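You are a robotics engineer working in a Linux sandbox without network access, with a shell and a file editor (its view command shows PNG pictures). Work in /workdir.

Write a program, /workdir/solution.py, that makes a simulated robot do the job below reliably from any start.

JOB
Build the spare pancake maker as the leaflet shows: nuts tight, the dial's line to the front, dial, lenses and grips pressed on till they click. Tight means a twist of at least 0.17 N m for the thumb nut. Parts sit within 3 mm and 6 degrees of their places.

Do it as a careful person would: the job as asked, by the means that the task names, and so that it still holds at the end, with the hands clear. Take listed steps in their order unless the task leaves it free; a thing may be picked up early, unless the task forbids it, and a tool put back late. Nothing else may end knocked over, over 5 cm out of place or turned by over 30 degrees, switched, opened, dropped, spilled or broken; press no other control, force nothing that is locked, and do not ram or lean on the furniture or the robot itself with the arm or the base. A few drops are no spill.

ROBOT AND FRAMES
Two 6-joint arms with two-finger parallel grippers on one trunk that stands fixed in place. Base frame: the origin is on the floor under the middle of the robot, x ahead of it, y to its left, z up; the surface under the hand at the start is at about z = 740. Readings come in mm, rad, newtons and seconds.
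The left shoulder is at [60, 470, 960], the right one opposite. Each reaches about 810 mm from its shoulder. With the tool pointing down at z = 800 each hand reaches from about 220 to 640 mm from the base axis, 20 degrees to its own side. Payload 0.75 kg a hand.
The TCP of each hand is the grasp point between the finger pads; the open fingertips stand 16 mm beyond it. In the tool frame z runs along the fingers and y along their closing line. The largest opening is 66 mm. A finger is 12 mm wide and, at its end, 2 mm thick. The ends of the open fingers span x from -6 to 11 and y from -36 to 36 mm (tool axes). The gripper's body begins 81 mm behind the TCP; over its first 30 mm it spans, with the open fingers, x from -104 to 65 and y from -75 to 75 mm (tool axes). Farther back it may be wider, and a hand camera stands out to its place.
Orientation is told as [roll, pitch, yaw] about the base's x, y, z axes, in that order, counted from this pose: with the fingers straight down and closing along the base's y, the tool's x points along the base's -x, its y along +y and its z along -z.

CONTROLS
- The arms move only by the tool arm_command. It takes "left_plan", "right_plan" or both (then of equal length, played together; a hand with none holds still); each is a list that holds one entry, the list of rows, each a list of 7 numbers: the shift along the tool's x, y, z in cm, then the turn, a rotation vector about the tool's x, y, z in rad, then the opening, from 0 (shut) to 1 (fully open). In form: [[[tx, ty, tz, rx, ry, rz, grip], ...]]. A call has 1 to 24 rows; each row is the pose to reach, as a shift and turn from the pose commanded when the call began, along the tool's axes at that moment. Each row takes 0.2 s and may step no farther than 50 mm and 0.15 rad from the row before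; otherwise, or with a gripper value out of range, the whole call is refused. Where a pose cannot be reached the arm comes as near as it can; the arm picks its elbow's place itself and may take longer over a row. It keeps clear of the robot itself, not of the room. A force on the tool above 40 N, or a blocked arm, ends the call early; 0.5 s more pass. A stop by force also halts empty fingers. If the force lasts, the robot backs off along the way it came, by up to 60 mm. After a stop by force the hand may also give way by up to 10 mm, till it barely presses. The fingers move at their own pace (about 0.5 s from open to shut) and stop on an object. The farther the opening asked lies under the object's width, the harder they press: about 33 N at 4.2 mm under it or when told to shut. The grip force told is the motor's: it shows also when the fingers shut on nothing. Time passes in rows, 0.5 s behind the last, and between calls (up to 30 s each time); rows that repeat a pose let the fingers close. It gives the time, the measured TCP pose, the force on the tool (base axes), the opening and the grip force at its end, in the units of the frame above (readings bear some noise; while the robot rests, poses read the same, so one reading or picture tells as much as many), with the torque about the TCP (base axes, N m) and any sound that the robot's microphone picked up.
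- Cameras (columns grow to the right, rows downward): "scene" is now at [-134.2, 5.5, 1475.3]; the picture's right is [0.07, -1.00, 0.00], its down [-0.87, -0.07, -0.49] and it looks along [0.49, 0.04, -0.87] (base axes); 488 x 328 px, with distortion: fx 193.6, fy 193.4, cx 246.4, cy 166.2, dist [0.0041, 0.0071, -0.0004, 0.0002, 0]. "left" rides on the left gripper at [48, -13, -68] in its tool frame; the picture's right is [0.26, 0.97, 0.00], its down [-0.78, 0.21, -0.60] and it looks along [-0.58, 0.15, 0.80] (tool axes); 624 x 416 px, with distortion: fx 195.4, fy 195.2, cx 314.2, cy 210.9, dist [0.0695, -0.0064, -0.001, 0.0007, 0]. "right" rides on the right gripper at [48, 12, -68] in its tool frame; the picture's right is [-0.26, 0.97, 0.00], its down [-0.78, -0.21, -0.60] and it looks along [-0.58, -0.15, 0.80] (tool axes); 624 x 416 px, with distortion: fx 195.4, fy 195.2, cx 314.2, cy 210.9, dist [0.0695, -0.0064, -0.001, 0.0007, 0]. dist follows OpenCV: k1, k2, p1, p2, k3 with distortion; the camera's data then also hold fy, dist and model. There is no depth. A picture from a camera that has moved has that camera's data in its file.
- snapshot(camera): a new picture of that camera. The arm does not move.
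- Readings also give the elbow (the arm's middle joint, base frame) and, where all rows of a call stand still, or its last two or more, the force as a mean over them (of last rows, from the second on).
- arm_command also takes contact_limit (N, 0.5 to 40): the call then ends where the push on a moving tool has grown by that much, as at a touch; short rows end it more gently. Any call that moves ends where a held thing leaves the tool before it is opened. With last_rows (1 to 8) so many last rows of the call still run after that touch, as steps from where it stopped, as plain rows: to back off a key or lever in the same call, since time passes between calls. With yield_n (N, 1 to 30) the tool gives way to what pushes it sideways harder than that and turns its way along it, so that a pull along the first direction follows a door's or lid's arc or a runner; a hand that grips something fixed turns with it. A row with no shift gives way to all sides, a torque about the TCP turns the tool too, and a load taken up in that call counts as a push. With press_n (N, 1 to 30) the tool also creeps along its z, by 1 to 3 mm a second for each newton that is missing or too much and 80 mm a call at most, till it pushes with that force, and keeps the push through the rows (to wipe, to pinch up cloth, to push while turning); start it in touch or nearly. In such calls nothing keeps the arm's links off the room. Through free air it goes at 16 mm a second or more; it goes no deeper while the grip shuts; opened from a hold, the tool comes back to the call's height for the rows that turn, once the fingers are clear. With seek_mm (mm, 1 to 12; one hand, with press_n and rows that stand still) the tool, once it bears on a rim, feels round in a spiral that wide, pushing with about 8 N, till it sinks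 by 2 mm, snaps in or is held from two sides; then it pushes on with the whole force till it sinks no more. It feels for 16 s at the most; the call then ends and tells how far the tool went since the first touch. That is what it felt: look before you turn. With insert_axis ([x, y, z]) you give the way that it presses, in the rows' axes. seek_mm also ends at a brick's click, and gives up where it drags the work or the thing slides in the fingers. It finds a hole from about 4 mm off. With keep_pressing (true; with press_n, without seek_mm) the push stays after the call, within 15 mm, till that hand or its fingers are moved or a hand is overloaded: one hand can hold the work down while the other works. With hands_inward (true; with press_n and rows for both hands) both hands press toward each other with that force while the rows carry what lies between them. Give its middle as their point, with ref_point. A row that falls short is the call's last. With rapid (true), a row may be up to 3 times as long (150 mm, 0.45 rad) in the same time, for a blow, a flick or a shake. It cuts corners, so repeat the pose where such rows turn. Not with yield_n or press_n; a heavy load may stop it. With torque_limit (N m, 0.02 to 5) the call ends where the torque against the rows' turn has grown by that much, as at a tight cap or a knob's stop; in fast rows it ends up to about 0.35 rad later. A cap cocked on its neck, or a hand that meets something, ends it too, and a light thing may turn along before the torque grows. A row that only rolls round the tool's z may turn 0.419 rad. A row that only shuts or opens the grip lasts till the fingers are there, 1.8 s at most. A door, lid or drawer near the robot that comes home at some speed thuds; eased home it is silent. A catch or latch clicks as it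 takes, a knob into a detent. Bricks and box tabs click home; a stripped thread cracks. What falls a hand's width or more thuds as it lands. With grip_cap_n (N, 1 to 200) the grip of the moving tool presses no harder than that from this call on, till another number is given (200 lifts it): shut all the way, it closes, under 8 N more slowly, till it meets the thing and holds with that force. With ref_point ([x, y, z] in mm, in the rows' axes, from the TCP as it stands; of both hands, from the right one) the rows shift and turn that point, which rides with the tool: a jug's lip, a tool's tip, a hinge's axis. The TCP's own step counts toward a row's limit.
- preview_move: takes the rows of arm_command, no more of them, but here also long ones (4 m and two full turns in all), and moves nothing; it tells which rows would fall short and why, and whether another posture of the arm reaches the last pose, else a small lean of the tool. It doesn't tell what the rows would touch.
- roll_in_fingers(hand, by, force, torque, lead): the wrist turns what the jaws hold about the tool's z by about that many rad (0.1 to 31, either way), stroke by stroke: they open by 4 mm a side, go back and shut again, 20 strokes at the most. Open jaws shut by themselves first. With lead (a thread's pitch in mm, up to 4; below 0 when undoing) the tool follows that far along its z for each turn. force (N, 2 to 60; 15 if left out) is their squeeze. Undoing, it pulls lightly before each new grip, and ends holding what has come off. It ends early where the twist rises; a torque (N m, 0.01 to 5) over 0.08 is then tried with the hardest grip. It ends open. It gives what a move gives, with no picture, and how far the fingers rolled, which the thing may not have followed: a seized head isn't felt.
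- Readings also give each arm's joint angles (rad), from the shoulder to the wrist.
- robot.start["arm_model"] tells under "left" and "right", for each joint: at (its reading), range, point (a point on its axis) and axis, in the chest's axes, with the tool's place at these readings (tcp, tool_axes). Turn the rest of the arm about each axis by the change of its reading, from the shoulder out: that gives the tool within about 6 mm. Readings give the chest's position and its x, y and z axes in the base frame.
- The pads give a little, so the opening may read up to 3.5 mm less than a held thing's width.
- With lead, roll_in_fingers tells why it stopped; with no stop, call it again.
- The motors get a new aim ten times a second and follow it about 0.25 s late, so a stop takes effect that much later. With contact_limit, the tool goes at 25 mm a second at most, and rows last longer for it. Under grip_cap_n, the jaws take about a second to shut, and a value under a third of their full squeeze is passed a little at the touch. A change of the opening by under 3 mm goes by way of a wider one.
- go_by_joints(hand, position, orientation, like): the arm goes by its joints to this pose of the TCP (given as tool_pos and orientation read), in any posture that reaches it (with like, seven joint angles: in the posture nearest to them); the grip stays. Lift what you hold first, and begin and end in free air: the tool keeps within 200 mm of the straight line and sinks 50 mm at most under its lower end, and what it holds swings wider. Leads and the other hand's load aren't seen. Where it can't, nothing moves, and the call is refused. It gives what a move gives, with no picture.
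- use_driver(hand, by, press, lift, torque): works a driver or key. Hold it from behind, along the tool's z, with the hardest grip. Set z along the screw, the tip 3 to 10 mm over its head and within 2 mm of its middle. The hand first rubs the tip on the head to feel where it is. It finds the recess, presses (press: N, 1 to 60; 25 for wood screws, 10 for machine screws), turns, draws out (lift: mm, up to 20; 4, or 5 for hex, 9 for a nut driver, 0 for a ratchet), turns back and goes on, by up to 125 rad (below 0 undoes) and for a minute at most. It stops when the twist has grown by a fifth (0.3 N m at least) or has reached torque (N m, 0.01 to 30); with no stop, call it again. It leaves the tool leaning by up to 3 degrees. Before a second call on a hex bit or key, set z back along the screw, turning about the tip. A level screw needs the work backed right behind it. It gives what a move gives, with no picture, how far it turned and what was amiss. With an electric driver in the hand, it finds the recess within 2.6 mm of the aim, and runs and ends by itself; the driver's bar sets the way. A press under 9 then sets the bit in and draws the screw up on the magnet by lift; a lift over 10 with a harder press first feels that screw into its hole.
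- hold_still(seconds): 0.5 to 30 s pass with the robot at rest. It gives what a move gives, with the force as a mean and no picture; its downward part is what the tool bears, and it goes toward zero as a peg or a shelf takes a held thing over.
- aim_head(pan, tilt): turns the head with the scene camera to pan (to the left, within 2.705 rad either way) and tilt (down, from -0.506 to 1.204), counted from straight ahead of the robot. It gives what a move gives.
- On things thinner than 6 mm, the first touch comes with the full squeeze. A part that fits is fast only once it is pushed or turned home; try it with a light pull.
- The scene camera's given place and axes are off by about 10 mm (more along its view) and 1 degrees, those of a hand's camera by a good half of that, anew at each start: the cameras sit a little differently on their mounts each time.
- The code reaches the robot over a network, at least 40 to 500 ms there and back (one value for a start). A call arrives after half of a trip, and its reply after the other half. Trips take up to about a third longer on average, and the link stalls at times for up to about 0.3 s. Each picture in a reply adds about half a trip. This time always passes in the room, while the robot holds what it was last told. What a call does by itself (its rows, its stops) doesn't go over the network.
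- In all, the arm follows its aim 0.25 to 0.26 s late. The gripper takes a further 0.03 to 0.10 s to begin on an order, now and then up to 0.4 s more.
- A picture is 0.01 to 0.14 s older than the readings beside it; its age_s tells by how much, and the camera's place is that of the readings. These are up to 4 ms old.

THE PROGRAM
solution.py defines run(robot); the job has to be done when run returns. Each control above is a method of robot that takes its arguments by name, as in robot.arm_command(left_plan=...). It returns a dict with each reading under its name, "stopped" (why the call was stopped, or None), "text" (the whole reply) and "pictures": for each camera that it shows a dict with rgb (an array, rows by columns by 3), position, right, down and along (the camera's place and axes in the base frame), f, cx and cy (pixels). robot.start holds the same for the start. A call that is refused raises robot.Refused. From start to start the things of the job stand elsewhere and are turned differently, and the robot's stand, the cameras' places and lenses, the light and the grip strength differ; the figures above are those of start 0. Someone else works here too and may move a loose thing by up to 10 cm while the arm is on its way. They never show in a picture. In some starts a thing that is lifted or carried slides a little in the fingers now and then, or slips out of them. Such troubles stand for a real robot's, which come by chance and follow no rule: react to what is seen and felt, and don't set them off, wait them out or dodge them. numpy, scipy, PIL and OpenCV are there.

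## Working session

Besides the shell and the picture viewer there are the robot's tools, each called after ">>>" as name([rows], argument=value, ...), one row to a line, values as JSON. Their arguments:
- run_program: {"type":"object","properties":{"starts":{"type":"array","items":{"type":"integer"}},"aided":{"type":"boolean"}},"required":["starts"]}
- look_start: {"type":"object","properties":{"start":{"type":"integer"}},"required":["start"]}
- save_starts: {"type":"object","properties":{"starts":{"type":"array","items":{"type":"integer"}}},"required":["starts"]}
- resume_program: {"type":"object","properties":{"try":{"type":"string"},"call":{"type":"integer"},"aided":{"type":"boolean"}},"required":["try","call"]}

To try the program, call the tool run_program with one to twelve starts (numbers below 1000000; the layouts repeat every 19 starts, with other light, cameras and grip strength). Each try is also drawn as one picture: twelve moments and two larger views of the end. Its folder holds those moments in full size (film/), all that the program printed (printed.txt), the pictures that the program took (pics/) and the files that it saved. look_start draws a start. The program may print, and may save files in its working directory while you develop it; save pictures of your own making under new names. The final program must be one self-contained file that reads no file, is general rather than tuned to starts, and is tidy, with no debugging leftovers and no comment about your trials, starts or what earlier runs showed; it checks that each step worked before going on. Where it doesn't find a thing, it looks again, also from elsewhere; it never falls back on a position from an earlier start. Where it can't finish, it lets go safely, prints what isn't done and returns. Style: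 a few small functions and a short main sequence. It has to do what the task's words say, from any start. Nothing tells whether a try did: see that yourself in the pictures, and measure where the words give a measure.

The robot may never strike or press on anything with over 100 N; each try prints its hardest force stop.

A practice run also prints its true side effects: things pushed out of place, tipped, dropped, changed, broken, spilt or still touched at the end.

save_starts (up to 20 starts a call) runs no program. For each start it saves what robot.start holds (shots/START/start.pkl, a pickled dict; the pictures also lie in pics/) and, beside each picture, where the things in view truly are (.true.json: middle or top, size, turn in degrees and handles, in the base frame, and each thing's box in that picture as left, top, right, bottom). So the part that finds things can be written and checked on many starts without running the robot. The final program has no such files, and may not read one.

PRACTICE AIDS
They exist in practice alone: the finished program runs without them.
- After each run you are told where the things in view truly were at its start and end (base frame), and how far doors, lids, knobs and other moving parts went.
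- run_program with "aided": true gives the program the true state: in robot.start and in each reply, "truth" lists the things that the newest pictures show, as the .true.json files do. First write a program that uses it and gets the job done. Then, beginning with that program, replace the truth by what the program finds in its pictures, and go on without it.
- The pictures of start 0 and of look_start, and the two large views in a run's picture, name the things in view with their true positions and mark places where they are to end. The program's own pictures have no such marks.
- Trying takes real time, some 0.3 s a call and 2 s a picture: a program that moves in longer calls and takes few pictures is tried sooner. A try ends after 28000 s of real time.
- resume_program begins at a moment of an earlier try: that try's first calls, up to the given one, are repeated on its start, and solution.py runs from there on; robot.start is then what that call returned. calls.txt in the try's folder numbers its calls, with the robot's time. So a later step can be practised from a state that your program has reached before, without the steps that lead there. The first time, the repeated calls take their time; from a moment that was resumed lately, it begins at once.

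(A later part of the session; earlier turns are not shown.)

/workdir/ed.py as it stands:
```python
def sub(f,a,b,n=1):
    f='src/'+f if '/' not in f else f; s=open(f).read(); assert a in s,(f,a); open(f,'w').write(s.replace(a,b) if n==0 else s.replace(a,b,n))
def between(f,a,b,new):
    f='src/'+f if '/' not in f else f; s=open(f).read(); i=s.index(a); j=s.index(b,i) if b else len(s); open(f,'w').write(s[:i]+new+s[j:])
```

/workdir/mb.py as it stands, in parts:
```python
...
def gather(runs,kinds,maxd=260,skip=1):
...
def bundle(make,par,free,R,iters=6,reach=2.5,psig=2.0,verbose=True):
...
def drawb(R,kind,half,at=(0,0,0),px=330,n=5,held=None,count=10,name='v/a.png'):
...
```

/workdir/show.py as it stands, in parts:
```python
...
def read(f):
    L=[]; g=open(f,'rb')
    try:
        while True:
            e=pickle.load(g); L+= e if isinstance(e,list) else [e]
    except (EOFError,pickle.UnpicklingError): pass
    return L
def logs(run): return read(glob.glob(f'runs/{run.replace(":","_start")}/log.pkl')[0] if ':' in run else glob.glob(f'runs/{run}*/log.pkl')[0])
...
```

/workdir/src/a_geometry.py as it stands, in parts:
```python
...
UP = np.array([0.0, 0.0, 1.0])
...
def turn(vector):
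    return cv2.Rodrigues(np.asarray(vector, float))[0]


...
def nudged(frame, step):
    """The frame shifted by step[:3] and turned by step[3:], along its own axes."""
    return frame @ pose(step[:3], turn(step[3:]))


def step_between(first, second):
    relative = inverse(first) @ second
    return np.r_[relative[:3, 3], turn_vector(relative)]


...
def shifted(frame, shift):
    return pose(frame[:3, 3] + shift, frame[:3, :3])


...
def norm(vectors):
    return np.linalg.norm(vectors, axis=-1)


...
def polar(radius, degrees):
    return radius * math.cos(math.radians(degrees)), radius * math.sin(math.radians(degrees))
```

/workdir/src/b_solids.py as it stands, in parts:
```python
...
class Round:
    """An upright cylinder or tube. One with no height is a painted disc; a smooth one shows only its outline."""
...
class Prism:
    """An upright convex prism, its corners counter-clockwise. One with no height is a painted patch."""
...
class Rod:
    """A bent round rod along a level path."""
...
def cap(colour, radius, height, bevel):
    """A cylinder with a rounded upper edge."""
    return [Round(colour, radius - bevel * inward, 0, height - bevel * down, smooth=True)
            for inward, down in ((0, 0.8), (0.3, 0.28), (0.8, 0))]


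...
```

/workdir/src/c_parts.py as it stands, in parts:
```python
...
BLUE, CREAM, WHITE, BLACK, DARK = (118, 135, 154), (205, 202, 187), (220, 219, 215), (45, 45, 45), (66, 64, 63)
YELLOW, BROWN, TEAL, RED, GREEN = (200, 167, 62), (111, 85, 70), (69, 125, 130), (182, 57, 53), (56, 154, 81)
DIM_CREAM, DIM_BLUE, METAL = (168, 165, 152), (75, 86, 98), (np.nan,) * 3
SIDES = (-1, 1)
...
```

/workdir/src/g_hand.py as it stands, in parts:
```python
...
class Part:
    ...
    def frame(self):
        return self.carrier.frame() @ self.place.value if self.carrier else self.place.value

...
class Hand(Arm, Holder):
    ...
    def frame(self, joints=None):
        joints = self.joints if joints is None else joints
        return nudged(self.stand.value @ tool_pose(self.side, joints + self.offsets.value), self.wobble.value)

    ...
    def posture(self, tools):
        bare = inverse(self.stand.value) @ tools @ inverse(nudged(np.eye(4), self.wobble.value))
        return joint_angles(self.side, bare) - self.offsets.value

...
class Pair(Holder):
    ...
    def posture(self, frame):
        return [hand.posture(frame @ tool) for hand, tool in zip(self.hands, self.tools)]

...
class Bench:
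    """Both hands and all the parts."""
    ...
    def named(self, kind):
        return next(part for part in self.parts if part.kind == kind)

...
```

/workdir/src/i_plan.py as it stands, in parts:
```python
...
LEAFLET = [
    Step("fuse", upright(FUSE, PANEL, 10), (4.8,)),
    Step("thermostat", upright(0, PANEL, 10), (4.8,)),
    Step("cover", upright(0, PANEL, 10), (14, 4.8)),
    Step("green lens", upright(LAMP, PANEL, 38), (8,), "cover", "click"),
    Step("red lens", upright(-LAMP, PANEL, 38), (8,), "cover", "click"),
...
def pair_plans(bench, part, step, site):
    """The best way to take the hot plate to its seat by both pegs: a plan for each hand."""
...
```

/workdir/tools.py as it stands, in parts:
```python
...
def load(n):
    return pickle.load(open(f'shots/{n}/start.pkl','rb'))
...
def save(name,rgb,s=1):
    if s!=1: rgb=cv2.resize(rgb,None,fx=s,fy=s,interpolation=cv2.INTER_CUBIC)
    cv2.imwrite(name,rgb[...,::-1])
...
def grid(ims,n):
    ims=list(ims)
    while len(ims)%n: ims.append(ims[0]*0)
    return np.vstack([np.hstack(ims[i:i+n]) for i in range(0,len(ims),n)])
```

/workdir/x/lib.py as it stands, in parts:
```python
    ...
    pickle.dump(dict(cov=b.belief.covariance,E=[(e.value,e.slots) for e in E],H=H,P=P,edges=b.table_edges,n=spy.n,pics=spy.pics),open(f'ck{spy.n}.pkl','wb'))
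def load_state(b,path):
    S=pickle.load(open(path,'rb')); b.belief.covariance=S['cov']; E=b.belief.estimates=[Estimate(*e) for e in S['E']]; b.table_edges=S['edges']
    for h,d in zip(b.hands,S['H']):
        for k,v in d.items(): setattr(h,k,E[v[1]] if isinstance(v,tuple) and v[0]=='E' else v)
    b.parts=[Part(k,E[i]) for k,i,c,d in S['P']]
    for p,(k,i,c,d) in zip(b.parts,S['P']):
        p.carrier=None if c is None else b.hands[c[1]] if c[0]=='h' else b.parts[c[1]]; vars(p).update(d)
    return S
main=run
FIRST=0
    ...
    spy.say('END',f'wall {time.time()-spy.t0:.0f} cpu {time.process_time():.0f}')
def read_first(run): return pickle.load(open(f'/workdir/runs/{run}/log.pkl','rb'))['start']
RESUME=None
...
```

View /workdir/runs/020_start0/film.png

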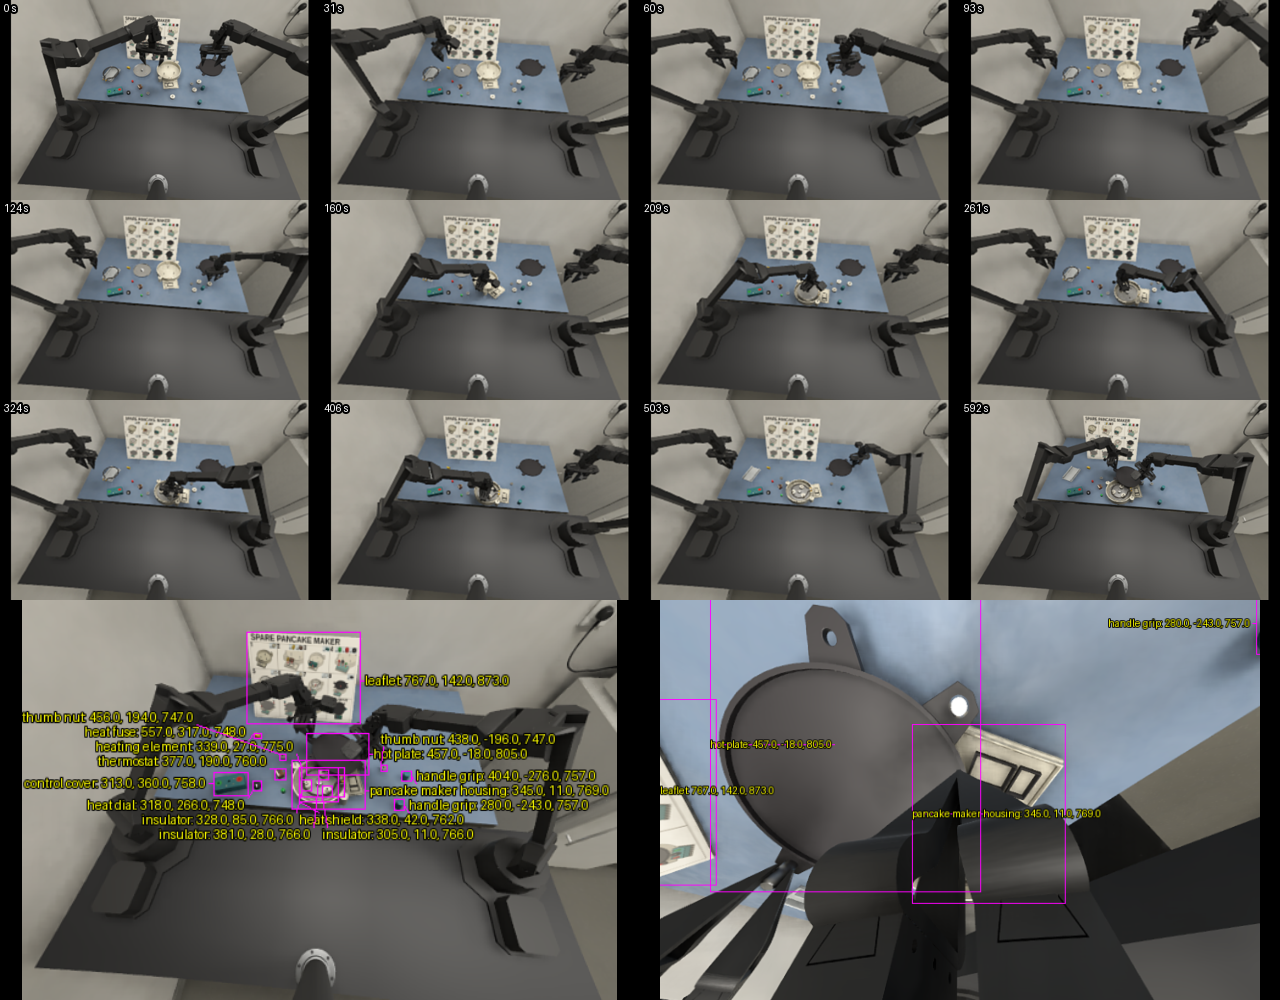

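```bash
cd /workdir && export OMP_NUM_THREADS=1 && tail -8 runs/020_start0/calls.txt; SZ=624,416 S=1 N=2 python show.py 020:0 68 69 71 72 73 67; cat mods.py | head -70; cat t33.py; cat mb.py
```

```text
318 567.0 s arm_command
319 567.1 s snapshot
320 567.2 s snapshot
321 573.2 s arm_command
322 578.5 s arm_command
323 584.1 s arm_command
324 589.6 s arm_command
325 591.8 s arm_command
from mb import *
DIM=(168,165,152)
def make(p):
  g=p.get; y=p['y']
  return {
  'housing':[Round(CREAM,p['R'],p['f'],p['top'],bore=p['bore']),Round(DIM,p['bore'],p['f'],p['bf']),
   box(CREAM,p['pw'],79,p['pf'],p['fl'],(0,p['py'])),
   *frame_of_bars(CREAM,p['cw'],p['cd'],p['ct'],p['fl'],p['rim'],(0,y)),
   *frame_of_bars(BLACK,p['tw'],p['td'],p['wall'],p['fl'],p['srim'],(0,y)),
   *frame_of_bars(BLACK,p['fw'],p['fd'],p['wall'],p['fl'],p['srim'],(p['fx'],y)),
   *[Round(CREAM,p['br'],p['f2'],p['bt'],polar(p['sr'],a)) for a in (225,45)],*[Round(METAL,p['str'],p['bt'],p['st'],polar(p['sr'],a)) for a in (225,45)],
   *[Round(METAL,p['pr'],p['bf'],p['pt'],polar(p['pR'],a)) for a in (90,210,330)],
   box(CREAM,p['kw'],p['kd'],p['bf'],p['kh'],(0,p['ky'])),box(CREAM,p['dw'],p['kd'],p['kh'],p['dh'],(0,p['ky'])),
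   *[box(YELLOW,p['yw'],p['kd'],p['kh'],p['kh'],(p['yx']*s,p['ky'])) for s in SIDES]],
  'fuse':[box(YELLOW,p['Fw'],p['Fd'],p['F0'],p['F1']),*[box(METAL,p['Fa'],p['Fb'],p['F1'],p['F1']+0.1,(0,p['Fy']*s)) for s in SIDES]],
  'thermostat':[box(BROWN,p['Tw'],p['Td'],p['T0'],p['T1']),box(WHITE,p['Ta'],p['Tb'],p['T1'],p['T1'],(0,p['Ty'])),Round(METAL,p['Tr'],p['T1'],p['T2']),
   *[box(YELLOW,p['Tc'],p['Te'],p['T3']-1,p['T3'],(p['Tx']*s,p['Tf'])) for s in SIDES]],
  'cover':[box(TEAL,p['Cw'],p['Cd'],p['C0'],p['C1']),Round(BLACK,p['Ch'],p['C1'],p['C1']),
   *[Round(c,r,p['C1'],t,(p['Cl']*s,0)) for s,c in zip(SIDES,(RED,GREEN)) for r,t in ((p['Cr'],p['C1']),(p['Cp'],p['C2']))],
   *[Round(WHITE,p[r],p['C1'],p['C1'],polar(p['CR'],a)) for a,r in ((270,'Ca'),(200,'Cb'),(130,'Cc'),(60,'Ce'))]],
  'green lens':[Round(GREEN,p['Lr'],p['L0'],p['Lh'],smooth=True)],'red lens':[Round(RED,p['Lr'],p['L0'],p['Lh'],smooth=True)],
  'dial':[Round(BLACK,p['Dr'],p['D0'],p['D1']),box(WHITE,p['Da'],p['Db'],p['D1'],p['D1'],(0,p['Dy']))],
  'shield':[Round(METAL,p['SR'],p['S0'],p['S1'],bore=p['Sb']),Round(METAL,p['Sb'],p['S0'],p['Sf']),Round(METAL,p['Sk'],p['Sf'],p['S2']),
    *[Round(SHADE,p['Sh'],p['Sf'],p['Sf'],polar(p['Sp'],a)) for a in (90,210,330)]],
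  'nut':[Round(METAL,p['Nr'],p['N0'],p['N1']),Round(BLACK,p['Nh'],p['N1'],p['N1'])],
  }
P=dict(R=95,f=5.9,pf=5.9,f2=4,top=42.4,bore=90.5,bf=10.4,pw=113.3,fl=10,py=-119.4,cw=106.8,cd=54.7,ct=3.25,rim=14.8,y=-125.7,tw=35.2,td=25.2,wall=3,srim=14.8,fw=15.2,fd=27.2,fx=-34,br=14.5,bt=42.4,sr=108,pt=30.9,st=57,pr=3.35,pR=45,kw=41,kd=12,kh=30.8,ky=-81.6,dw=7,dh=41,yw=8,yx=11,str=2.9,
 Fw=13.4,Fd=25.3,F0=0.3,F1=15.8,Fa=8,Fb=4.2,Fy=8.1,Tw=34,Td=24,T0=0,T1=22,Ta=31,Tb=5.4,Ty=-8.2,Tr=3,T2=40,Tc=6.3,Te=7.5,T3=15,Tx=9.1,Tf=15.75,
 Cw=106,Cd=54,C0=0,C1=26,Ch=4.6,Cl=36,Cr=11,Cp=3.3,C2=36,CR=20.6,Ca=1,Cb=1.45,Cc=2,Ce=2.5,Lr=8,Lh=16,Lb=3,Dr=14,D0=0,D1=16,Da=3.2,Db=11.5,Dy=-7.5,
 SR=72,S0=0,S1=9.5,Sb=70.5,Sf=1.5,Sk=9,S2=25,Sh=4.4,Sp=45,Nr=12,N0=3,N1=14.7,Nh=3.2)
from mods import *
import time; t=time.time()
p,R=pickle.load(open('mb1.pkl','rb')); p.update(Sk=12.8,S2=23,L0=0,C0=0,fl=10,C1=28,Nr=12,f=4.5)
for k in ('top','bf','rim','srim','bt','pt','st','kh','dh','pf'): p[k]+=0.5
p=bundle(make,p,[k for k in p if k not in('S0','C0','fl','C1','Lb')],R,6,2.5); pickle.dump((p,R),open('mb2.pkl','wb')); print(time.time()-t)
ims=drawb(R,'housing',150,(0,-50,10),px=440,count=8,name=None)
save('v/a.png',grid(ims,4))
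"""multi-object bundle: model parameters from pictures + truth"""
from show import *
import dev
sp0=dev.spaced
def gather(runs,kinds,maxd=260,skip=1):
    out=[]
    for run in runs:
      for f in sorted(glob.glob(f'runs/{run}*/log.pkl')):
        L=read(f); prev=None
        for p in [e for e in L if e['tag']=='pic' and e.get('truth')]:
            S=list({(e['kind'],tuple((e['pred'][:3,3]/10).round())):e for e in L if e['tag']=='see' and e['pic']==p['pic'] and e['q']>0.42 and 'cam' in e}.values())
            if not any(e['kind'] in kinds and norm(e['frame'][:3,3])<maxd for e in S): continue
            if prev is not None and np.abs(prev-p['joints']).max()<0.02: continue
            prev=p['joints']; cam=S[-1]['cam']; T=[]
            for t in p['truth']:
                r=true_parts([t])
                if r: T.append((*r[0],t))
            objs=[]
            for e in S:
                W=e['cam']@e['frame']; c=[x for x in T if x[0]==e['kind'] and norm(x[1][:3,3]-W[:3,3])<12]
                if not c or any(o['t'] is c[0][2] for o in objs): continue
                k,F,t=c[0]; n=HOLDS[k].symmetry
                F=min([F@G for G in turns(n if n<10 else 360)],key=lambda G:abs(wrap(yaw_of(G)-yaw_of(W))))
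                objs.append(dict(kind=k,F=e['frame'],T=F,t=t,held=e['held'],tilt=t['tilt'],q=e['q']))
            if not objs: continue
            d=picture(p); v=View(d); v.hidden=finger_mask(v,S[-1]['mount'],S[-1]['opening'])
            big=max([o for o in objs if o['tilt']==0 and not o['held']] or objs,key=lambda o:radius_of(o['kind']))
            cam=shifted(cam,big['T'][:3,3]-(cam@big['F'])[:3,3])
            if radius_of(big['kind'])>80 and big['tilt']==0 and not big['held']: cam=big['T']@inverse(big['F'])
            extra=[(k,inverse(cam)@F,t) for k,F,t in T if not any(o['t'] is t for o in objs) and norm(F[:2,3]-big['T'][:2,3])<250]
            out.append(dict(view=v,rgb=d['rgb'],cam=cam,cam0=cam,objs=objs,extra=extra,name=f.split('/')[1]+f":{p['pic']}"))
    return out[::skip]
def bundle(make,par,free,R,iters=6,reach=2.5,psig=2.0,verbose=True):
    par=dict(par); nP=len(free); M0=make(par)
    def sig(M): return np.concatenate([s.edges(np.array([1e3,2e3,3e3]))[:,:3].ravel() for s in M])
    def same(a,b): return a.shape==b.shape and np.allclose(a,b,atol=1e-7,rtol=0)
    base={k:sig(M) for k,M in M0.items()}; uses={k:[] for k in M0}
    for j,nm in enumerate(free):
        M=make(dict(par,**{nm:par[nm]+0.01}))
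        for k in M:
            if not same(sig(M[k]),base[k]): uses[k].append(j)
    for it in range(iters):
        M0=make(par); Mj=[make(dict(par,**{nm:par[nm]+0.01})) for nm in free]; r=reach*(1-0.5*it/max(iters-1,1))
        AA=np.eye(nP)/psig**2; bb=np.zeros(nP); back=[]
        for e in R:
            n=nP+6+6*len(e['objs']); A=np.zeros((n,n)); b=np.zeros(n); v=e['view']; cs=slice(nP,nP+6)
            S=np.diag([1/6.**2]*3+[1/0.012**2]*3); A[cs,cs]+=S; b[cs]-=S@step_between(e['cam0'],e['cam'])
            for i,o in enumerate(e['objs']):
                sl=slice(nP+6+6*i,nP+12+6*i); F=o['F']; k=o['kind']; rec=[]
                res=step_between(o['T'],e['cam']@F); J=np.zeros((6,n)); J[:,sl]=np.eye(6); J[:,cs]=adjoint(inverse(F))
                table=abs(o['T'][2,3]-740)<0.5 and not o['held']; tl=o['tilt']
                s=np.array([0.4+0.3*tl]*2+[0.1 if table else 0.35+radius_of(k)*0.017*tl]+[0.001 if table else 0.006+0.02*tl]*2+[0.006 if HOLDS[k].symmetry<10 else 0.01])
                W=1/s**2/(1+(res/(4*s+[1,1,2,.02,.02,.02]))**2); A+=(J.T*W)@J; b-=J.T@(W*res); o['res']=res
                occ=[(M0.get(x['kind'],MODELS[x['kind']]),x['F']) for x in e['objs'] if x is not o]+[(M0.get(a,MODELS[a]),G) for a,G,t in e['extra']]
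                def sp1(l): s=sp0(l); rec.append(s); return s
                dev.spaced=sp1; out=Outline(v,M0.get(k,MODELS[k]),F,occ); dev.spaced=sp0; o['out']=out
                if len(out.points)<10: o['q2']=0; continue
                off,cl=out.match(F,round(r*2)/2); J=np.zeros((len(off),n)); J[:,sl]=(out.motion(F)*out.normal[...,None]).sum(1); px=out.pixels(F)
                for j in uses.get(k,[]):
                    itr=iter(rec); dev.spaced=lambda l:next(itr)
                    E=np.vstack([s.edges(inverse(F)[:3,3]) for s in Mj[j][k]]); dev.spaced=sp0
                    J[:,j]=((v.project(carry(F,E[out.index,:3]))-px)*out.normal).sum(1)/0.01
                w=cl/(1+(off/(0.45*r))**2)**2*4/(1+len(off)/100)
                A+=(J.T*w)@J; b+=J.T@(w*off); o['q2']=np.mean(np.sqrt(cl)*np.exp(-(off/out.slack)**2))
            D=np.linalg.inv(A[nP:,nP:]); AA+=A[:nP,:nP]-A[:nP,nP:]@D@A[nP:,:nP]; bb+=b[:nP]-A[:nP,nP:]@D@b[nP:]; back.append((D,A[nP:,:nP],b[nP:]))
        d=np.linalg.solve(AA,bb)
        for j,nm in enumerate(free): par[nm]+=d[j]
        for e,(D,B,b) in zip(R,back):
            x=D@(b-B@d); e['cam']=nudged(e['cam'],x[:6])
            for i,o in enumerate(e['objs']): o['F']=nudged(o['F'],x[6+6*i:12+6*i])
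    sd=np.sqrt(np.diag(np.linalg.inv(AA)))
    if verbose:
        print(' '.join(f'{nm}={par[nm]:.2f}'+(f'({sd[j]:.1f})' if sd[j]>0.15 else '') for j,nm in enumerate(free)))
        for k in M0:
            O=[o for e in R for o in e['objs'] if o['kind']==k]
            if O: print(k,len(O),'q',np.median([o['q'] for o in O]).round(2),'->',np.percentile([o['q2'] for o in O],[10,50,90]),'res',np.mean([o['res'][:3] for o in O],0))
    return par
def drawb(R,kind,half,at=(0,0,0),px=330,n=5,held=None,count=10,name='v/a.png'):
    O=[(e,o) for e in R for o in e['objs'] if o['kind']==kind and (held is None or o['held']==held) and norm(carry(o['F'],at))<200 and e['view'].shows(carry(o['F'],[at]),-5).any()+True]; ims=[]
    for e,o in [O[i] for i in np.unique(np.linspace(0,len(O)-1,count).astype(int))]:
        v=e['view']; P=carry(o['F'],at); c=v.project(P); w=half*195/P[2]; s=px/(2*w)
        G=np.stack(np.meshgrid(np.linspace(w,-w,px)+c[0],np.linspace(w,-w,px)+c[1]),-1); im=cv2.remap(e['rgb'],G.astype(np.float32),None,cv2.INTER_CUBIC)
        if len(o['out'].points):
            off,cl=o['out'].match(o['F'],1.5)
            for p,d,k in zip(o['out'].pixels(o['F']),off,cl): cv2.circle(im,tuple(np.rint((c+w-p)*s*16).astype(int)),16,(0,255,0) if k>0.2 and abs(d)<0.6 else (255,0,255),-1,cv2.LINE_AA,4)
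        cv2.putText(im,e['name'][-10:],(3,14),0,0.45,(255,255,0)); ims.append(im)
    if name: save(name,grid(ims,n))
    return ims
```

View /workdir/v/a.png

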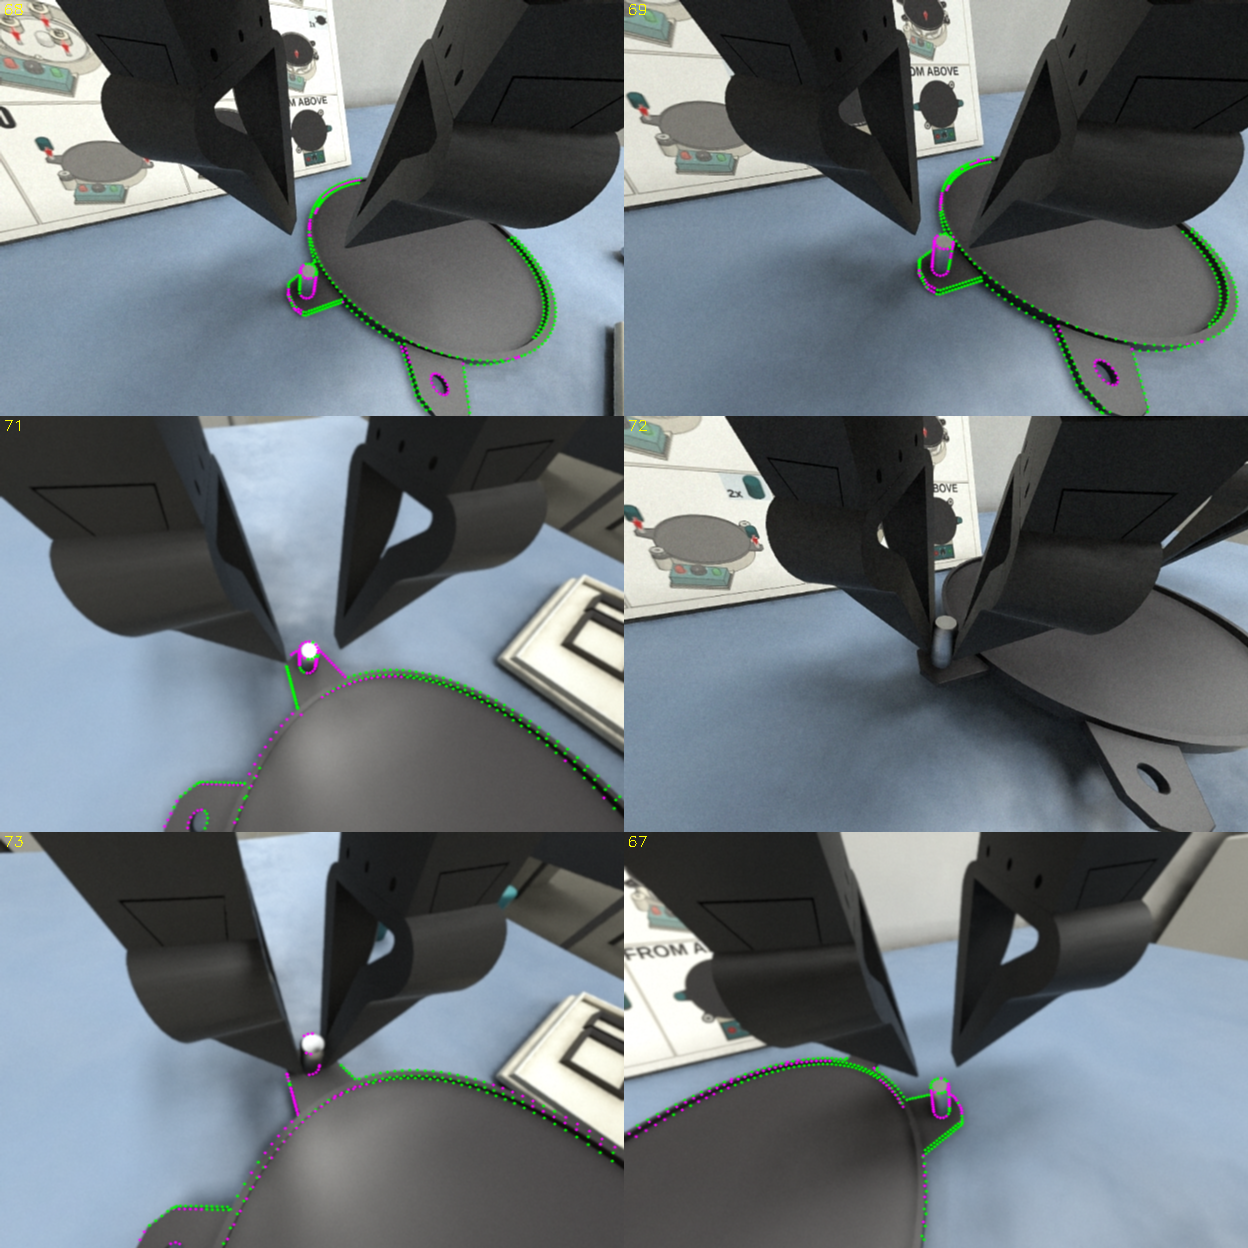

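```bash
cd /workdir && export OMP_NUM_THREADS=1 && python - <<'E'
from ed import *
sub('./mods.py',"""  'nut':[Round(METAL,p['Nr']""","""  'plate':[Round(DARK,p['PR'],0,p['P1'],bore=p['Pb']),Round(DARK,p['Pb'],0,p['Pf']),
    *[ear2(a,((90,p['Ea']),(p['Eb'],p['Ec']),(p['Ed'],p['Ee'])),p['Eh']) for a in (0,180)],
    *[ear2(a,((90,p['Ga']),(p['Gb'],p['Gc']),(p['Gd'],p['Ge'])),p['Gh']) for a in (45,225)],
    *[Round(METAL,p['Pr'],p['Eh'],p['Pt'],(s*p['Px'],0)) for s in SIDES],*[Round(DARK,p['Hr']+2,0,p['Gh']+0.01,polar(108,a),bore=p['Hr']) if 0 else Round(BLACK2,p['Hr'],p['Gh'],p['Gh'],polar(108,a)) for a in (45,225)]],
  'insulator':[Round(WHITE,p['Ir'],p['I0'],p['I1']),Round(WHITE,p['In'],p['I1'],p['I2']),Round(BLACK,p['Ih'],p['I2'],p['I2'])],
  'element':[Rod(DARK,p['Wr'],epath(p),p['Wz']),*[Rod(YELLOW,p['Wq'],[(p['Wx']*s,p['Wy']),(p['Wx']*s,p['We'])],p['Wz']) for s in SIDES]],
  'grip':cap(TEAL,p['Kr'],p['Kh'],p['Kb']),
  'nut':[Round(METAL,p['Nr']""")
sub('./mods.py',"def make(p):","""BLACK2=BLUE; SHADE=DIM_BLUE
def ear2(degrees,outline,h):
    corners=[(radius,-half) for radius,half in outline]+[(radius,half) for radius,half in outline[::-1]]
    return Prism(DARK,np.array(corners)@turn((0,0,math.radians(degrees)))[:2,:2].T,0,h)
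def epath(p):
    half=[(p['Wx'],p['Wy']),(p['Wx'],p['Wa']),(p['Wb'],p['Wc'])]+[polar(p['WR'],angle) for angle in np.linspace(-66.4,90,12)]
    return half+[(-x,y) for x,y in half[-2::-1]]
NEW=dict(PR=95,P1=9,Pb=92,Pf=5,Ea=18.5,Eb=122,Ec=11.8,Ed=125.7,Ee=5,Eh=4.8,Ga=16.6,Gb=116,Gc=11,Gd=121,Ge=4.9,Gh=4.8,Pr=5.8,Pt=31,Px=113.4,Hr=4.8,
 Ir=17,I0=0,I1=17.5,In=7.5,I2=27,Ih=3.9,Wr=3.9,Wq=3.9,Wz=4,Wx=11,Wy=-75,We=-87,Wa=-63,Wb=17.1,Wc=-55.9,WR=58,Kr=13,Kh=34,Kb=4)
def make(p):""")
E
cat > t37.py <<'E'
from mods import *
import time; t=time.time()
p,_=pickle.load(open('mb2.pkl','rb')); p.update(NEW)
R=gather(['019','020'],['plate','insulator','element','grip'],maxd=230)
R=[e for e in R if all(o['tilt']<3 for o in e['objs']) and not (e['name'].startswith('020') and e['name'].endswith(':73'))]
print(len(R),time.time()-t)
p=bundle(make,p,[k for k in NEW if k not in ('I0',)],R,6,2.5); pickle.dump((p,R),open('mb3.pkl','wb')); print(time.time()-t)
E
python t37.py
```

```text
62 2.350327253341675
PR=95.72(0.8) P1=8.35(0.7) Pb=92.55(0.8) Pf=4.70(0.7) Ea=18.19(0.3) Eb=121.75(0.9) Ec=11.46(0.3) Ed=125.49(1.0) Ee=1.44(0.7) Eh=5.65(0.6) Ga=16.60(2.0) Gb=116.00(2.0) Gc=11.00(2.0) Gd=121.00(2.0) Ge=4.90(2.0) Gh=4.80(2.0) Pr=5.31 Pt=30.91(0.8) Px=113.99(0.9) Hr=4.80(2.0) Ir=16.97 I1=17.79 In=7.53 I2=27.13 Ih=3.82 Wr=3.82 Wq=3.90(2.0) Wz=5.01(0.6) Wx=10.50(1.4) Wy=-75.00(2.0) We=-87.00(2.0) Wa=-62.56(1.5) Wb=17.99(0.6) Wc=-54.58(0.5) WR=57.41(0.3) Kr=12.81(0.4) Kh=31.96(1.3) Kb=0.05(0.2)
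housing 31 q 0.68 -> [0.66 0.7  0.83] res [-0.09 -0.03 -0.  ]
plate 3 q 0.57 -> [0.52 0.64 0.7 ] res [-0.01 -0.04 -0.02]
insulator 46 q 0.85 -> [0.69 0.84 0.91] res [0.04 0.03 0.04]
element 9 q 0.73 -> [0.64 0.74 0.81] res [ 0.02 -0.04  0.02]
grip 2 q 0.71 -> [0.72 0.77 0.81] res [ 0.  0. -0.]
14.125657081604004
```

```bash
cd /workdir && export OMP_NUM_THREADS=1 && cat > t38.py <<'E'
from mods import *
for run in ['020:0','019:0','019:10']:
  L=logs(run)
  for e in L:
    if e['tag']=='see' and e['kind']=='plate':
        p=[x for x in L if x['tag']=='pic' and x['pic']==e['pic']][0]
        t=[t for t in p['truth'] or [] if t['name']=='hot plate']
        print(run,e['pic'],round(e['q'],2),round(norm(e['frame'][:3,3])),(e['cam']@e['frame'])[:3,3].round(1),[(x['centre'],x['tilt'],x['yaw'],x['foot_top_z']) for x in t])
E
python t38.py
```

```text
020:0 65 0.59 188 [ 648.4 -355.1  739.5] [([634.0, -365.0, 755.0], 0, 96.0, [740.0, 771.0])]
020:0 65 0.59 188 [ 648.6 -355.2  739.5] [([634.0, -365.0, 755.0], 0, 96.0, [740.0, 771.0])]
020:0 66 0.62 166 [ 648.6 -355.2  739.5] [([634.0, -365.0, 755.0], 0, 96.0, [740.0, 771.0])]
020:0 67 0.61 166 [550.6 -27.6 740. ] [([539.0, -36.0, 755.0], 0, 94.0, [740.0, 771.0])]
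020:0 68 0.76 219 [551.2 -27.9 740.1] [([539.0, -36.0, 755.0], 0, 94.0, [740.0, 771.0])]
020:0 69 0.76 203 [551.3 -27.9 740.1] [([539.0, -36.0, 755.0], 0, 94.0, [740.0, 771.0])]
020:0 70 0.69 183 [549.8 -28.6 740.1] [([539.0, -36.0, 755.0], 0, 94.0, [740.0, 771.0])]
020:0 71 0.66 155 [549.6 -28.7 740.1] [([539.0, -36.0, 755.0], 0, 94.0, [740.0, 771.0])]
020:0 73 0.65 187 [549.5 -28.4 766.2] [([538.0, -37.0, 782.0], 1, 94.0, [765.0, 798.0])]
020:0 73 0.63 136 [549.  -28.6 766.2] [([538.0, -37.0, 782.0], 1, 94.0, [765.0, 798.0])]
019:0 6 0.08 416 [151.1 286.9 740.1] [([634.0, -365.0, 755.0], 0, 96.0, [740.0, 771.0])]
019:0 6 0.1 433 [158.4 359.7 740. ] [([634.0, -365.0, 755.0], 0, 96.0, [740.0, 771.0])]
019:0 7 0.64 636 [ 645.4 -358.   740. ] [([634.0, -365.0, 755.0], 0, 96.0, [740.0, 771.0])]
019:0 8 0.55 441 [ 648.4 -357.1  739.9] [([634.0, -365.0, 755.0], 0, 96.0, [740.0, 771.0])]
019:0 10 0.57 500 [ 647.4 -357.1  739.9] [([634.0, -365.0, 755.0], 0, 96.0, [740.0, 771.0])]
019:0 14 0.61 635 [ 648.3 -355.3  739.6] [([634.0, -365.0, 755.0], 0, 96.0, [740.0, 771.0])]
019:0 15 0.57 437 [ 648.9 -355.5  739.6] [([634.0, -365.0, 755.0], 0, 96.0, [740.0, 771.0])]
019:0 57 0.58 188 [ 648.5 -354.8  739.5] [([634.0, -365.0, 755.0], 0, 96.0, [740.0, 771.0])]
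019:0 58 0.6 162 [ 648.4 -354.8  739.5] [([634.0, -365.0, 755.0], 0, 96.0, [740.0, 771.0])]
019:0 59 0.3 145 [ 648.9 -349.2  768.9] [([635.0, -359.0, 773.0], 4, 96.0, [749.0, 797.0])]
019:0 59 0.49 145 [ 643.5 -349.5  765.9] [([635.0, -359.0, 773.0], 4, 96.0, [749.0, 797.0])]
019:0 59 0.6 154 [ 651.3 -349.6  755.3] [([635.0, -359.0, 773.0], 4, 96.0, [749.0, 797.0])]
019:0 60 0.47 155 [342.9  -2.2 827.1] [([334.0, -13.0, 845.0], 1, 175.0, [827.0, 864.0])]
019:0 60 0.49 154 [343.1  -2.6 827.9] [([334.0, -13.0, 845.0], 1, 175.0, [827.0, 864.0])]
019:0 60 0.45 150 [343.  -13.9 826.2] [([334.0, -13.0, 845.0], 1, 175.0, [827.0, 864.0])]
019:0 61 0.54 150 [ 612.4 -116.6  770.8] [([601.0, -123.0, 788.0], 3, 51.0, [765.0, 811.0])]
019:0 62 0.16 174 [ 612.9 -125.4  738.5] [([589.0, -121.0, 755.0], 0, 53.0, [740.0, 771.0])]
019:0 62 0.28 170 [ 607.6 -118.6  739.7] [([589.0, -121.0, 755.0], 0, 53.0, [740.0, 771.0])]
019:0 62 0.34 166 [ 600.5 -115.8  740.3] [([589.0, -121.0, 755.0], 0, 53.0, [740.0, 771.0])]
019:10 6 0.07 410 [149.8 258.6 740. ] [([542.0, -364.0, 755.0], 0, -74.0, [740.0, 771.0])]
019:10 6 0.06 422 [157.9 334.1 740. ] [([542.0, -364.0, 755.0], 0, -74.0, [740.0, 771.0])]
019:10 7 0.68 575 [ 546.4 -363.7  740. ] [([542.0, -364.0, 755.0], 0, -74.0, [740.0, 771.0])]
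019:10 8 0.65 378 [ 544.  -364.8  739.9] [([542.0, -364.0, 755.0], 0, -74.0, [740.0, 771.0])]
019:10 9 0.69 473 [ 542.7 -365.3  739.9] [([542.0, -364.0, 755.0], 0, -74.0, [740.0, 771.0])]
019:10 10 0.61 412 [ 543.4 -365.5  739.9] [([542.0, -364.0, 755.0], 0, -74.0, [740.0, 771.0])]
019:10 12 0.67 343 [ 542.2 -365.7  739.7] [([542.0, -364.0, 755.0], 0, -74.0, [740.0, 771.0])]
019:10 58 0.69 573 [ 542.9 -366.2  739.5] [([542.0, -364.0, 755.0], 0, -74.0, [740.0, 771.0])]
019:10 59 0.64 376 [ 543.1 -365.7  739.5] [([542.0, -364.0, 755.0], 0, -74.0, [740.0, 771.0])]
019:10 72 0.57 180 [ 542.2 -366.   739.5] [([542.0, -364.0, 755.0], 0, -74.0, [740.0, 771.0])]
019:10 73 0.61 155 [ 542.6 -366.1  739.5] [([542.0, -364.0, 755.0], 0, -74.0, [740.0, 771.0])]
019:10 74 0.39 134 [ 542.3 -362.1  770.1] [([543.0, -360.0, 770.0], 7, -73.0, [740.0, 799.0])]
019:10 74 0.61 136 [ 541.9 -362.5  767.6] [([543.0, -360.0, 770.0], 7, -73.0, [740.0, 799.0])]
019:10 75 0.23 136 [401.4 -27.3 831. ] [([473.0, -58.0, 809.0], 17, -132.0, [748.0, 870.0])]
019:10 75 0.27 134 [396.6 -27.2 832.1] [([473.0, -58.0, 809.0], 17, -132.0, [748.0, 870.0])]
019:10 75 0.37 145 [432.2 -26.4 830.1] [([473.0, -58.0, 809.0], 17, -132.0, [748.0, 870.0])]
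019:10 76 0.15 145 [ 574.5 -278.3  758.6] [([605.0, -346.0, 768.0], 8, -177.0, [732.0, 805.0])]
019:10 76 0.2 140 [ 571.  -273.8  764.4] [([605.0, -346.0, 768.0], 8, -177.0, [732.0, 805.0])]
019:10 76 0.21 126 [ 548.6 -255.9  778.9] [([605.0, -346.0, 768.0], 8, -177.0, [732.0, 805.0])]
```

```bash
cd /workdir && export OMP_NUM_THREADS=1 && sed -i 's/norm(x\[1\]\[:3,3\]-W\[:3,3\])<12/norm(x[1][:3,3]-W[:3,3])<20/' mb.py && cat > t37.py <<'E'
from mods import *
import time; t=time.time()
p,_=pickle.load(open('mb2.pkl','rb')); p.update(NEW)
R=gather(['019','020'],['plate','insulator','element','grip'],maxd=230)
R=[e for e in R if all(o['tilt']<3 and o['q']>0.52 for o in e['objs']) and not (e['name'].startswith('020') and e['name'].endswith(':73'))]
print(len(R),time.time()-t)
p=bundle(make,p,[k for k in NEW if k not in ('I0',)],R,7,3.5); pickle.dump((p,R),open('mb3.pkl','wb')); print(time.time()-t)
ims=drawb(R,'plate',35,(113,0,10),px=300,count=4,name=None)+drawb(R,'plate',35,(-113,0,10),px=300,count=4,name=None)+drawb(R,'plate',35,(76,76,5),px=300,count=4,name=None)+drawb(R,'plate',35,(-76,-76,5),px=300,count=4,name=None)
save('v/a.png',grid(ims,4))
E
python t37.py
```

```text
83 1.5473859310150146
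PR=95.68(0.2) P1=8.62(0.2) Pb=92.76(0.2) Pf=4.93(0.2) Ea=18.87 Eb=122.68(0.2) Ec=12.33 Ed=126.57(0.3) Ee=1.13(0.4) Eh=3.69(0.2) Ga=16.61(0.2) Gb=116.63(0.4) Gc=11.01 Gd=121.55(0.2) Ge=5.06(0.4) Gh=4.76(0.2) Pr=5.29 Pt=29.88(0.3) Px=114.37(0.2) Hr=3.17 Ir=16.98 I1=17.77 In=7.52 I2=27.09 Ih=3.80 Wr=3.82 Wq=3.90(2.0) Wz=4.53(0.4) Wx=10.55(1.4) Wy=-75.00(2.0) We=-87.00(2.0) Wa=-62.60(1.5) Wb=18.31(0.3) Wc=-54.43(0.3) WR=57.56(0.2) Kr=12.68(0.3) Kh=32.27(1.0) Kb=0.00
housing 32 q 0.69 -> [0.66 0.71 0.88] res [-0.1  -0.04 -0.  ]
plate 11 q 0.61 -> [0.61 0.7  0.75] res [ 0. -0.  0.]
insulator 56 q 0.84 -> [0.74 0.85 0.91] res [0.04 0.03 0.03]
element 12 q 0.75 -> [0.66 0.76 0.81] res [0.01 0.   0.03]
grip 4 q 0.71 -> [0.69 0.72 0.78] res [ 0.  0. -0.]
19.177175998687744
```

View /workdir/v/a.png

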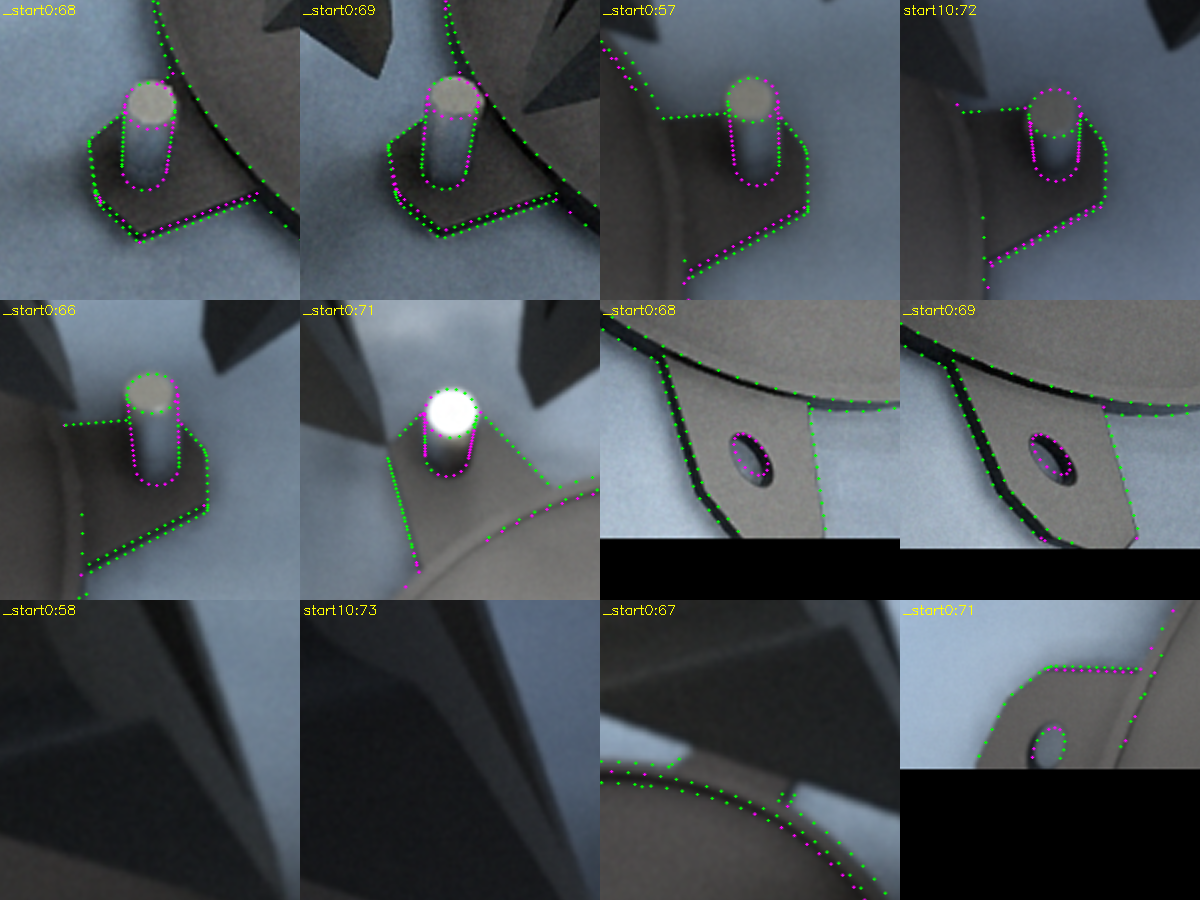

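```bash
cd /workdir && export OMP_NUM_THREADS=1 && sed -i 's/^BLACK2=BLUE/BLACK2=METAL/' mods.py && sed -i "s/p.update(NEW)/p.update(NEW); p.update(Eh=5,Gh=5,Pf=5,Pt=31,Kb=4,Wz=4)/; s/if k not in ('I0',)/if k not in ('I0','Eh','Gh','Pf','Pt','Kb','Wz')/" t37.py && python t37.py && python - <<'E'
from mods import *
p,R=pickle.load(open('mb3.pkl','rb'))
ims=drawb(R,'plate',35,(113,0,10),px=300,count=4,name=None)+drawb(R,'plate',35,(76,76,5),px=300,count=4,name=None)[2:]+drawb(R,'grip',35,(0,0,15),px=300,count=2,name=None)+drawb(R,'element',100,(0,-15,5),px=300,count=4,name=None)
save('v/a.png',grid(ims,4))
E
```

```text
83 1.523923635482788
PR=94.91 P1=8.78 Pb=92.07 Ea=18.39 Eb=121.94(0.2) Ec=11.90 Ed=125.58(0.2) Ee=0.91(0.4) Ga=16.31(0.2) Gb=115.80(0.3) Gc=10.90 Gd=120.58(0.2) Ge=4.99(0.4) Pr=5.30 Px=113.46 Hr=3.99 Ir=16.98 I1=17.77 In=7.52 I2=27.09 Ih=3.80 Wr=3.84 Wq=3.90(2.0) Wx=10.69(1.4) Wy=-75.00(2.0) We=-87.00(2.0) Wa=-62.73(1.5) Wb=18.36(0.3) Wc=-54.65(0.2) WR=57.78 Kr=12.80(0.3) Kh=35.32(1.1)
housing 32 q 0.69 -> [0.66 0.71 0.88] res [-0.11 -0.05 -0.  ]
plate 11 q 0.61 -> [0.64 0.67 0.78] res [-0.  0. -0.]
insulator 56 q 0.84 -> [0.74 0.85 0.91] res [0.04 0.03 0.03]
element 12 q 0.75 -> [0.66 0.76 0.81] res [0.06 0.04 0.08]
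grip 4 q 0.71 -> [0.68 0.72 0.78] res [ 0.  0. -0.]
18.239688873291016
```

View /workdir/v/a.png

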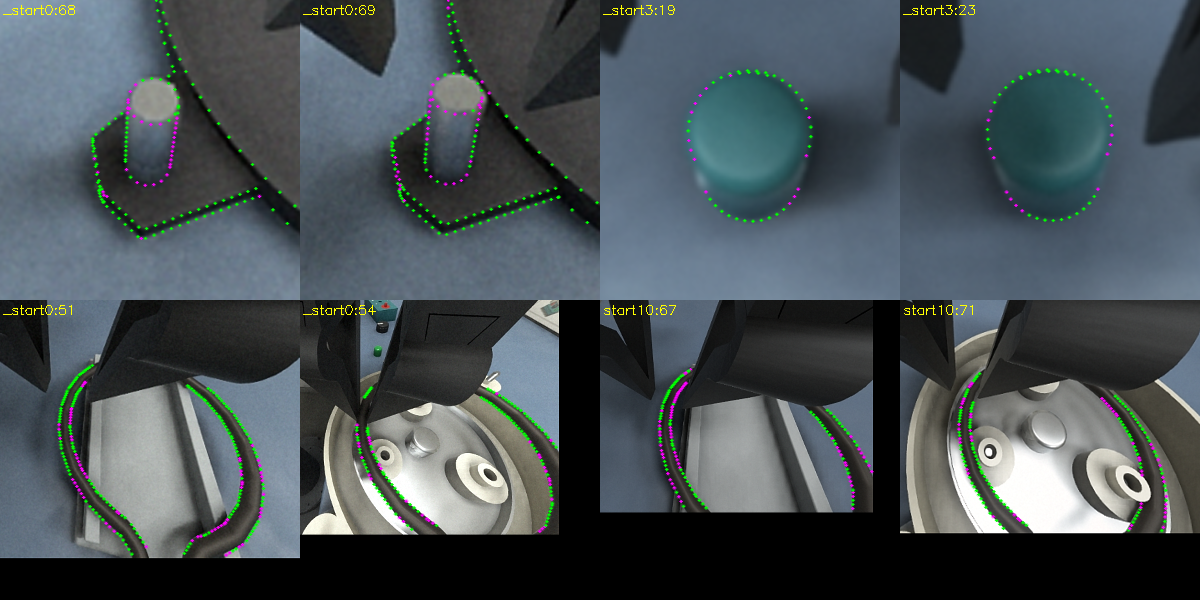

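```bash
cd /workdir && export OMP_NUM_THREADS=1 && cat > ck.py <<'E'
from show import *
import dev
src=open('/workdir/x/lib.py').read()
exec(src[src.index('def load_state'):src.index('main=run')],dev.__dict__); dev.pickle=pickle
class FakeRobot:
    def __init__(s,start): s.start=start
def bench_at(run,n):
    run=run.replace(':','_start'); b=Bench(FakeRobot(pickle.load(open(f'runs/{run}/log.pkl','rb'))['start'])); dev.load_state(b,f'runs/{run}/ck{n}.pkl'); return b
E
cat > t39.py <<'E'
from ck import *
np.set_printoptions(precision=2)
b=bench_at('020:0',296); st=LEAFLET[11]; P=b.named('plate'); H=b.named('housing').frame()
plans=pair_plans(b,P,st,H)
A=P.frame(); B=H@plans[0].goal
for p in plans:
    print(p.hand.side)
    for s in np.linspace(0,1,6): print(p.hand.posture(shifted(nudged(A,step_between(A,B)*s),UP*60)@p.grasp))
E
python t39.py
```

```text
left
[-0.68  0.92  0.91 -0.06  1.07  0.04]
[-0.64  0.85  1.01 -0.14  1.05  0.39]
[-0.63  0.82  1.03 -0.21  1.09  0.71]
[-0.63  0.82  1.02 -0.26  1.16  1.  ]
[-0.65  0.81  0.99 -0.28  1.24  1.25]
[-0.7   0.8   0.98 -0.29  1.32  1.48]
right
[0.54 0.96 0.81 0.11 1.33 2.31]
[0.65 0.72 1.24 0.07 1.12 2.7 ]
[0.79 0.59 1.45 0.02 1.02 3.15]
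[ 0.96  0.53  1.51 -0.05  1.03 -2.65]
[ 1.13  0.55  1.45 -0.09  1.11 -2.18]
[ 1.26  0.64  1.26 -0.11  1.25 -1.77]
```

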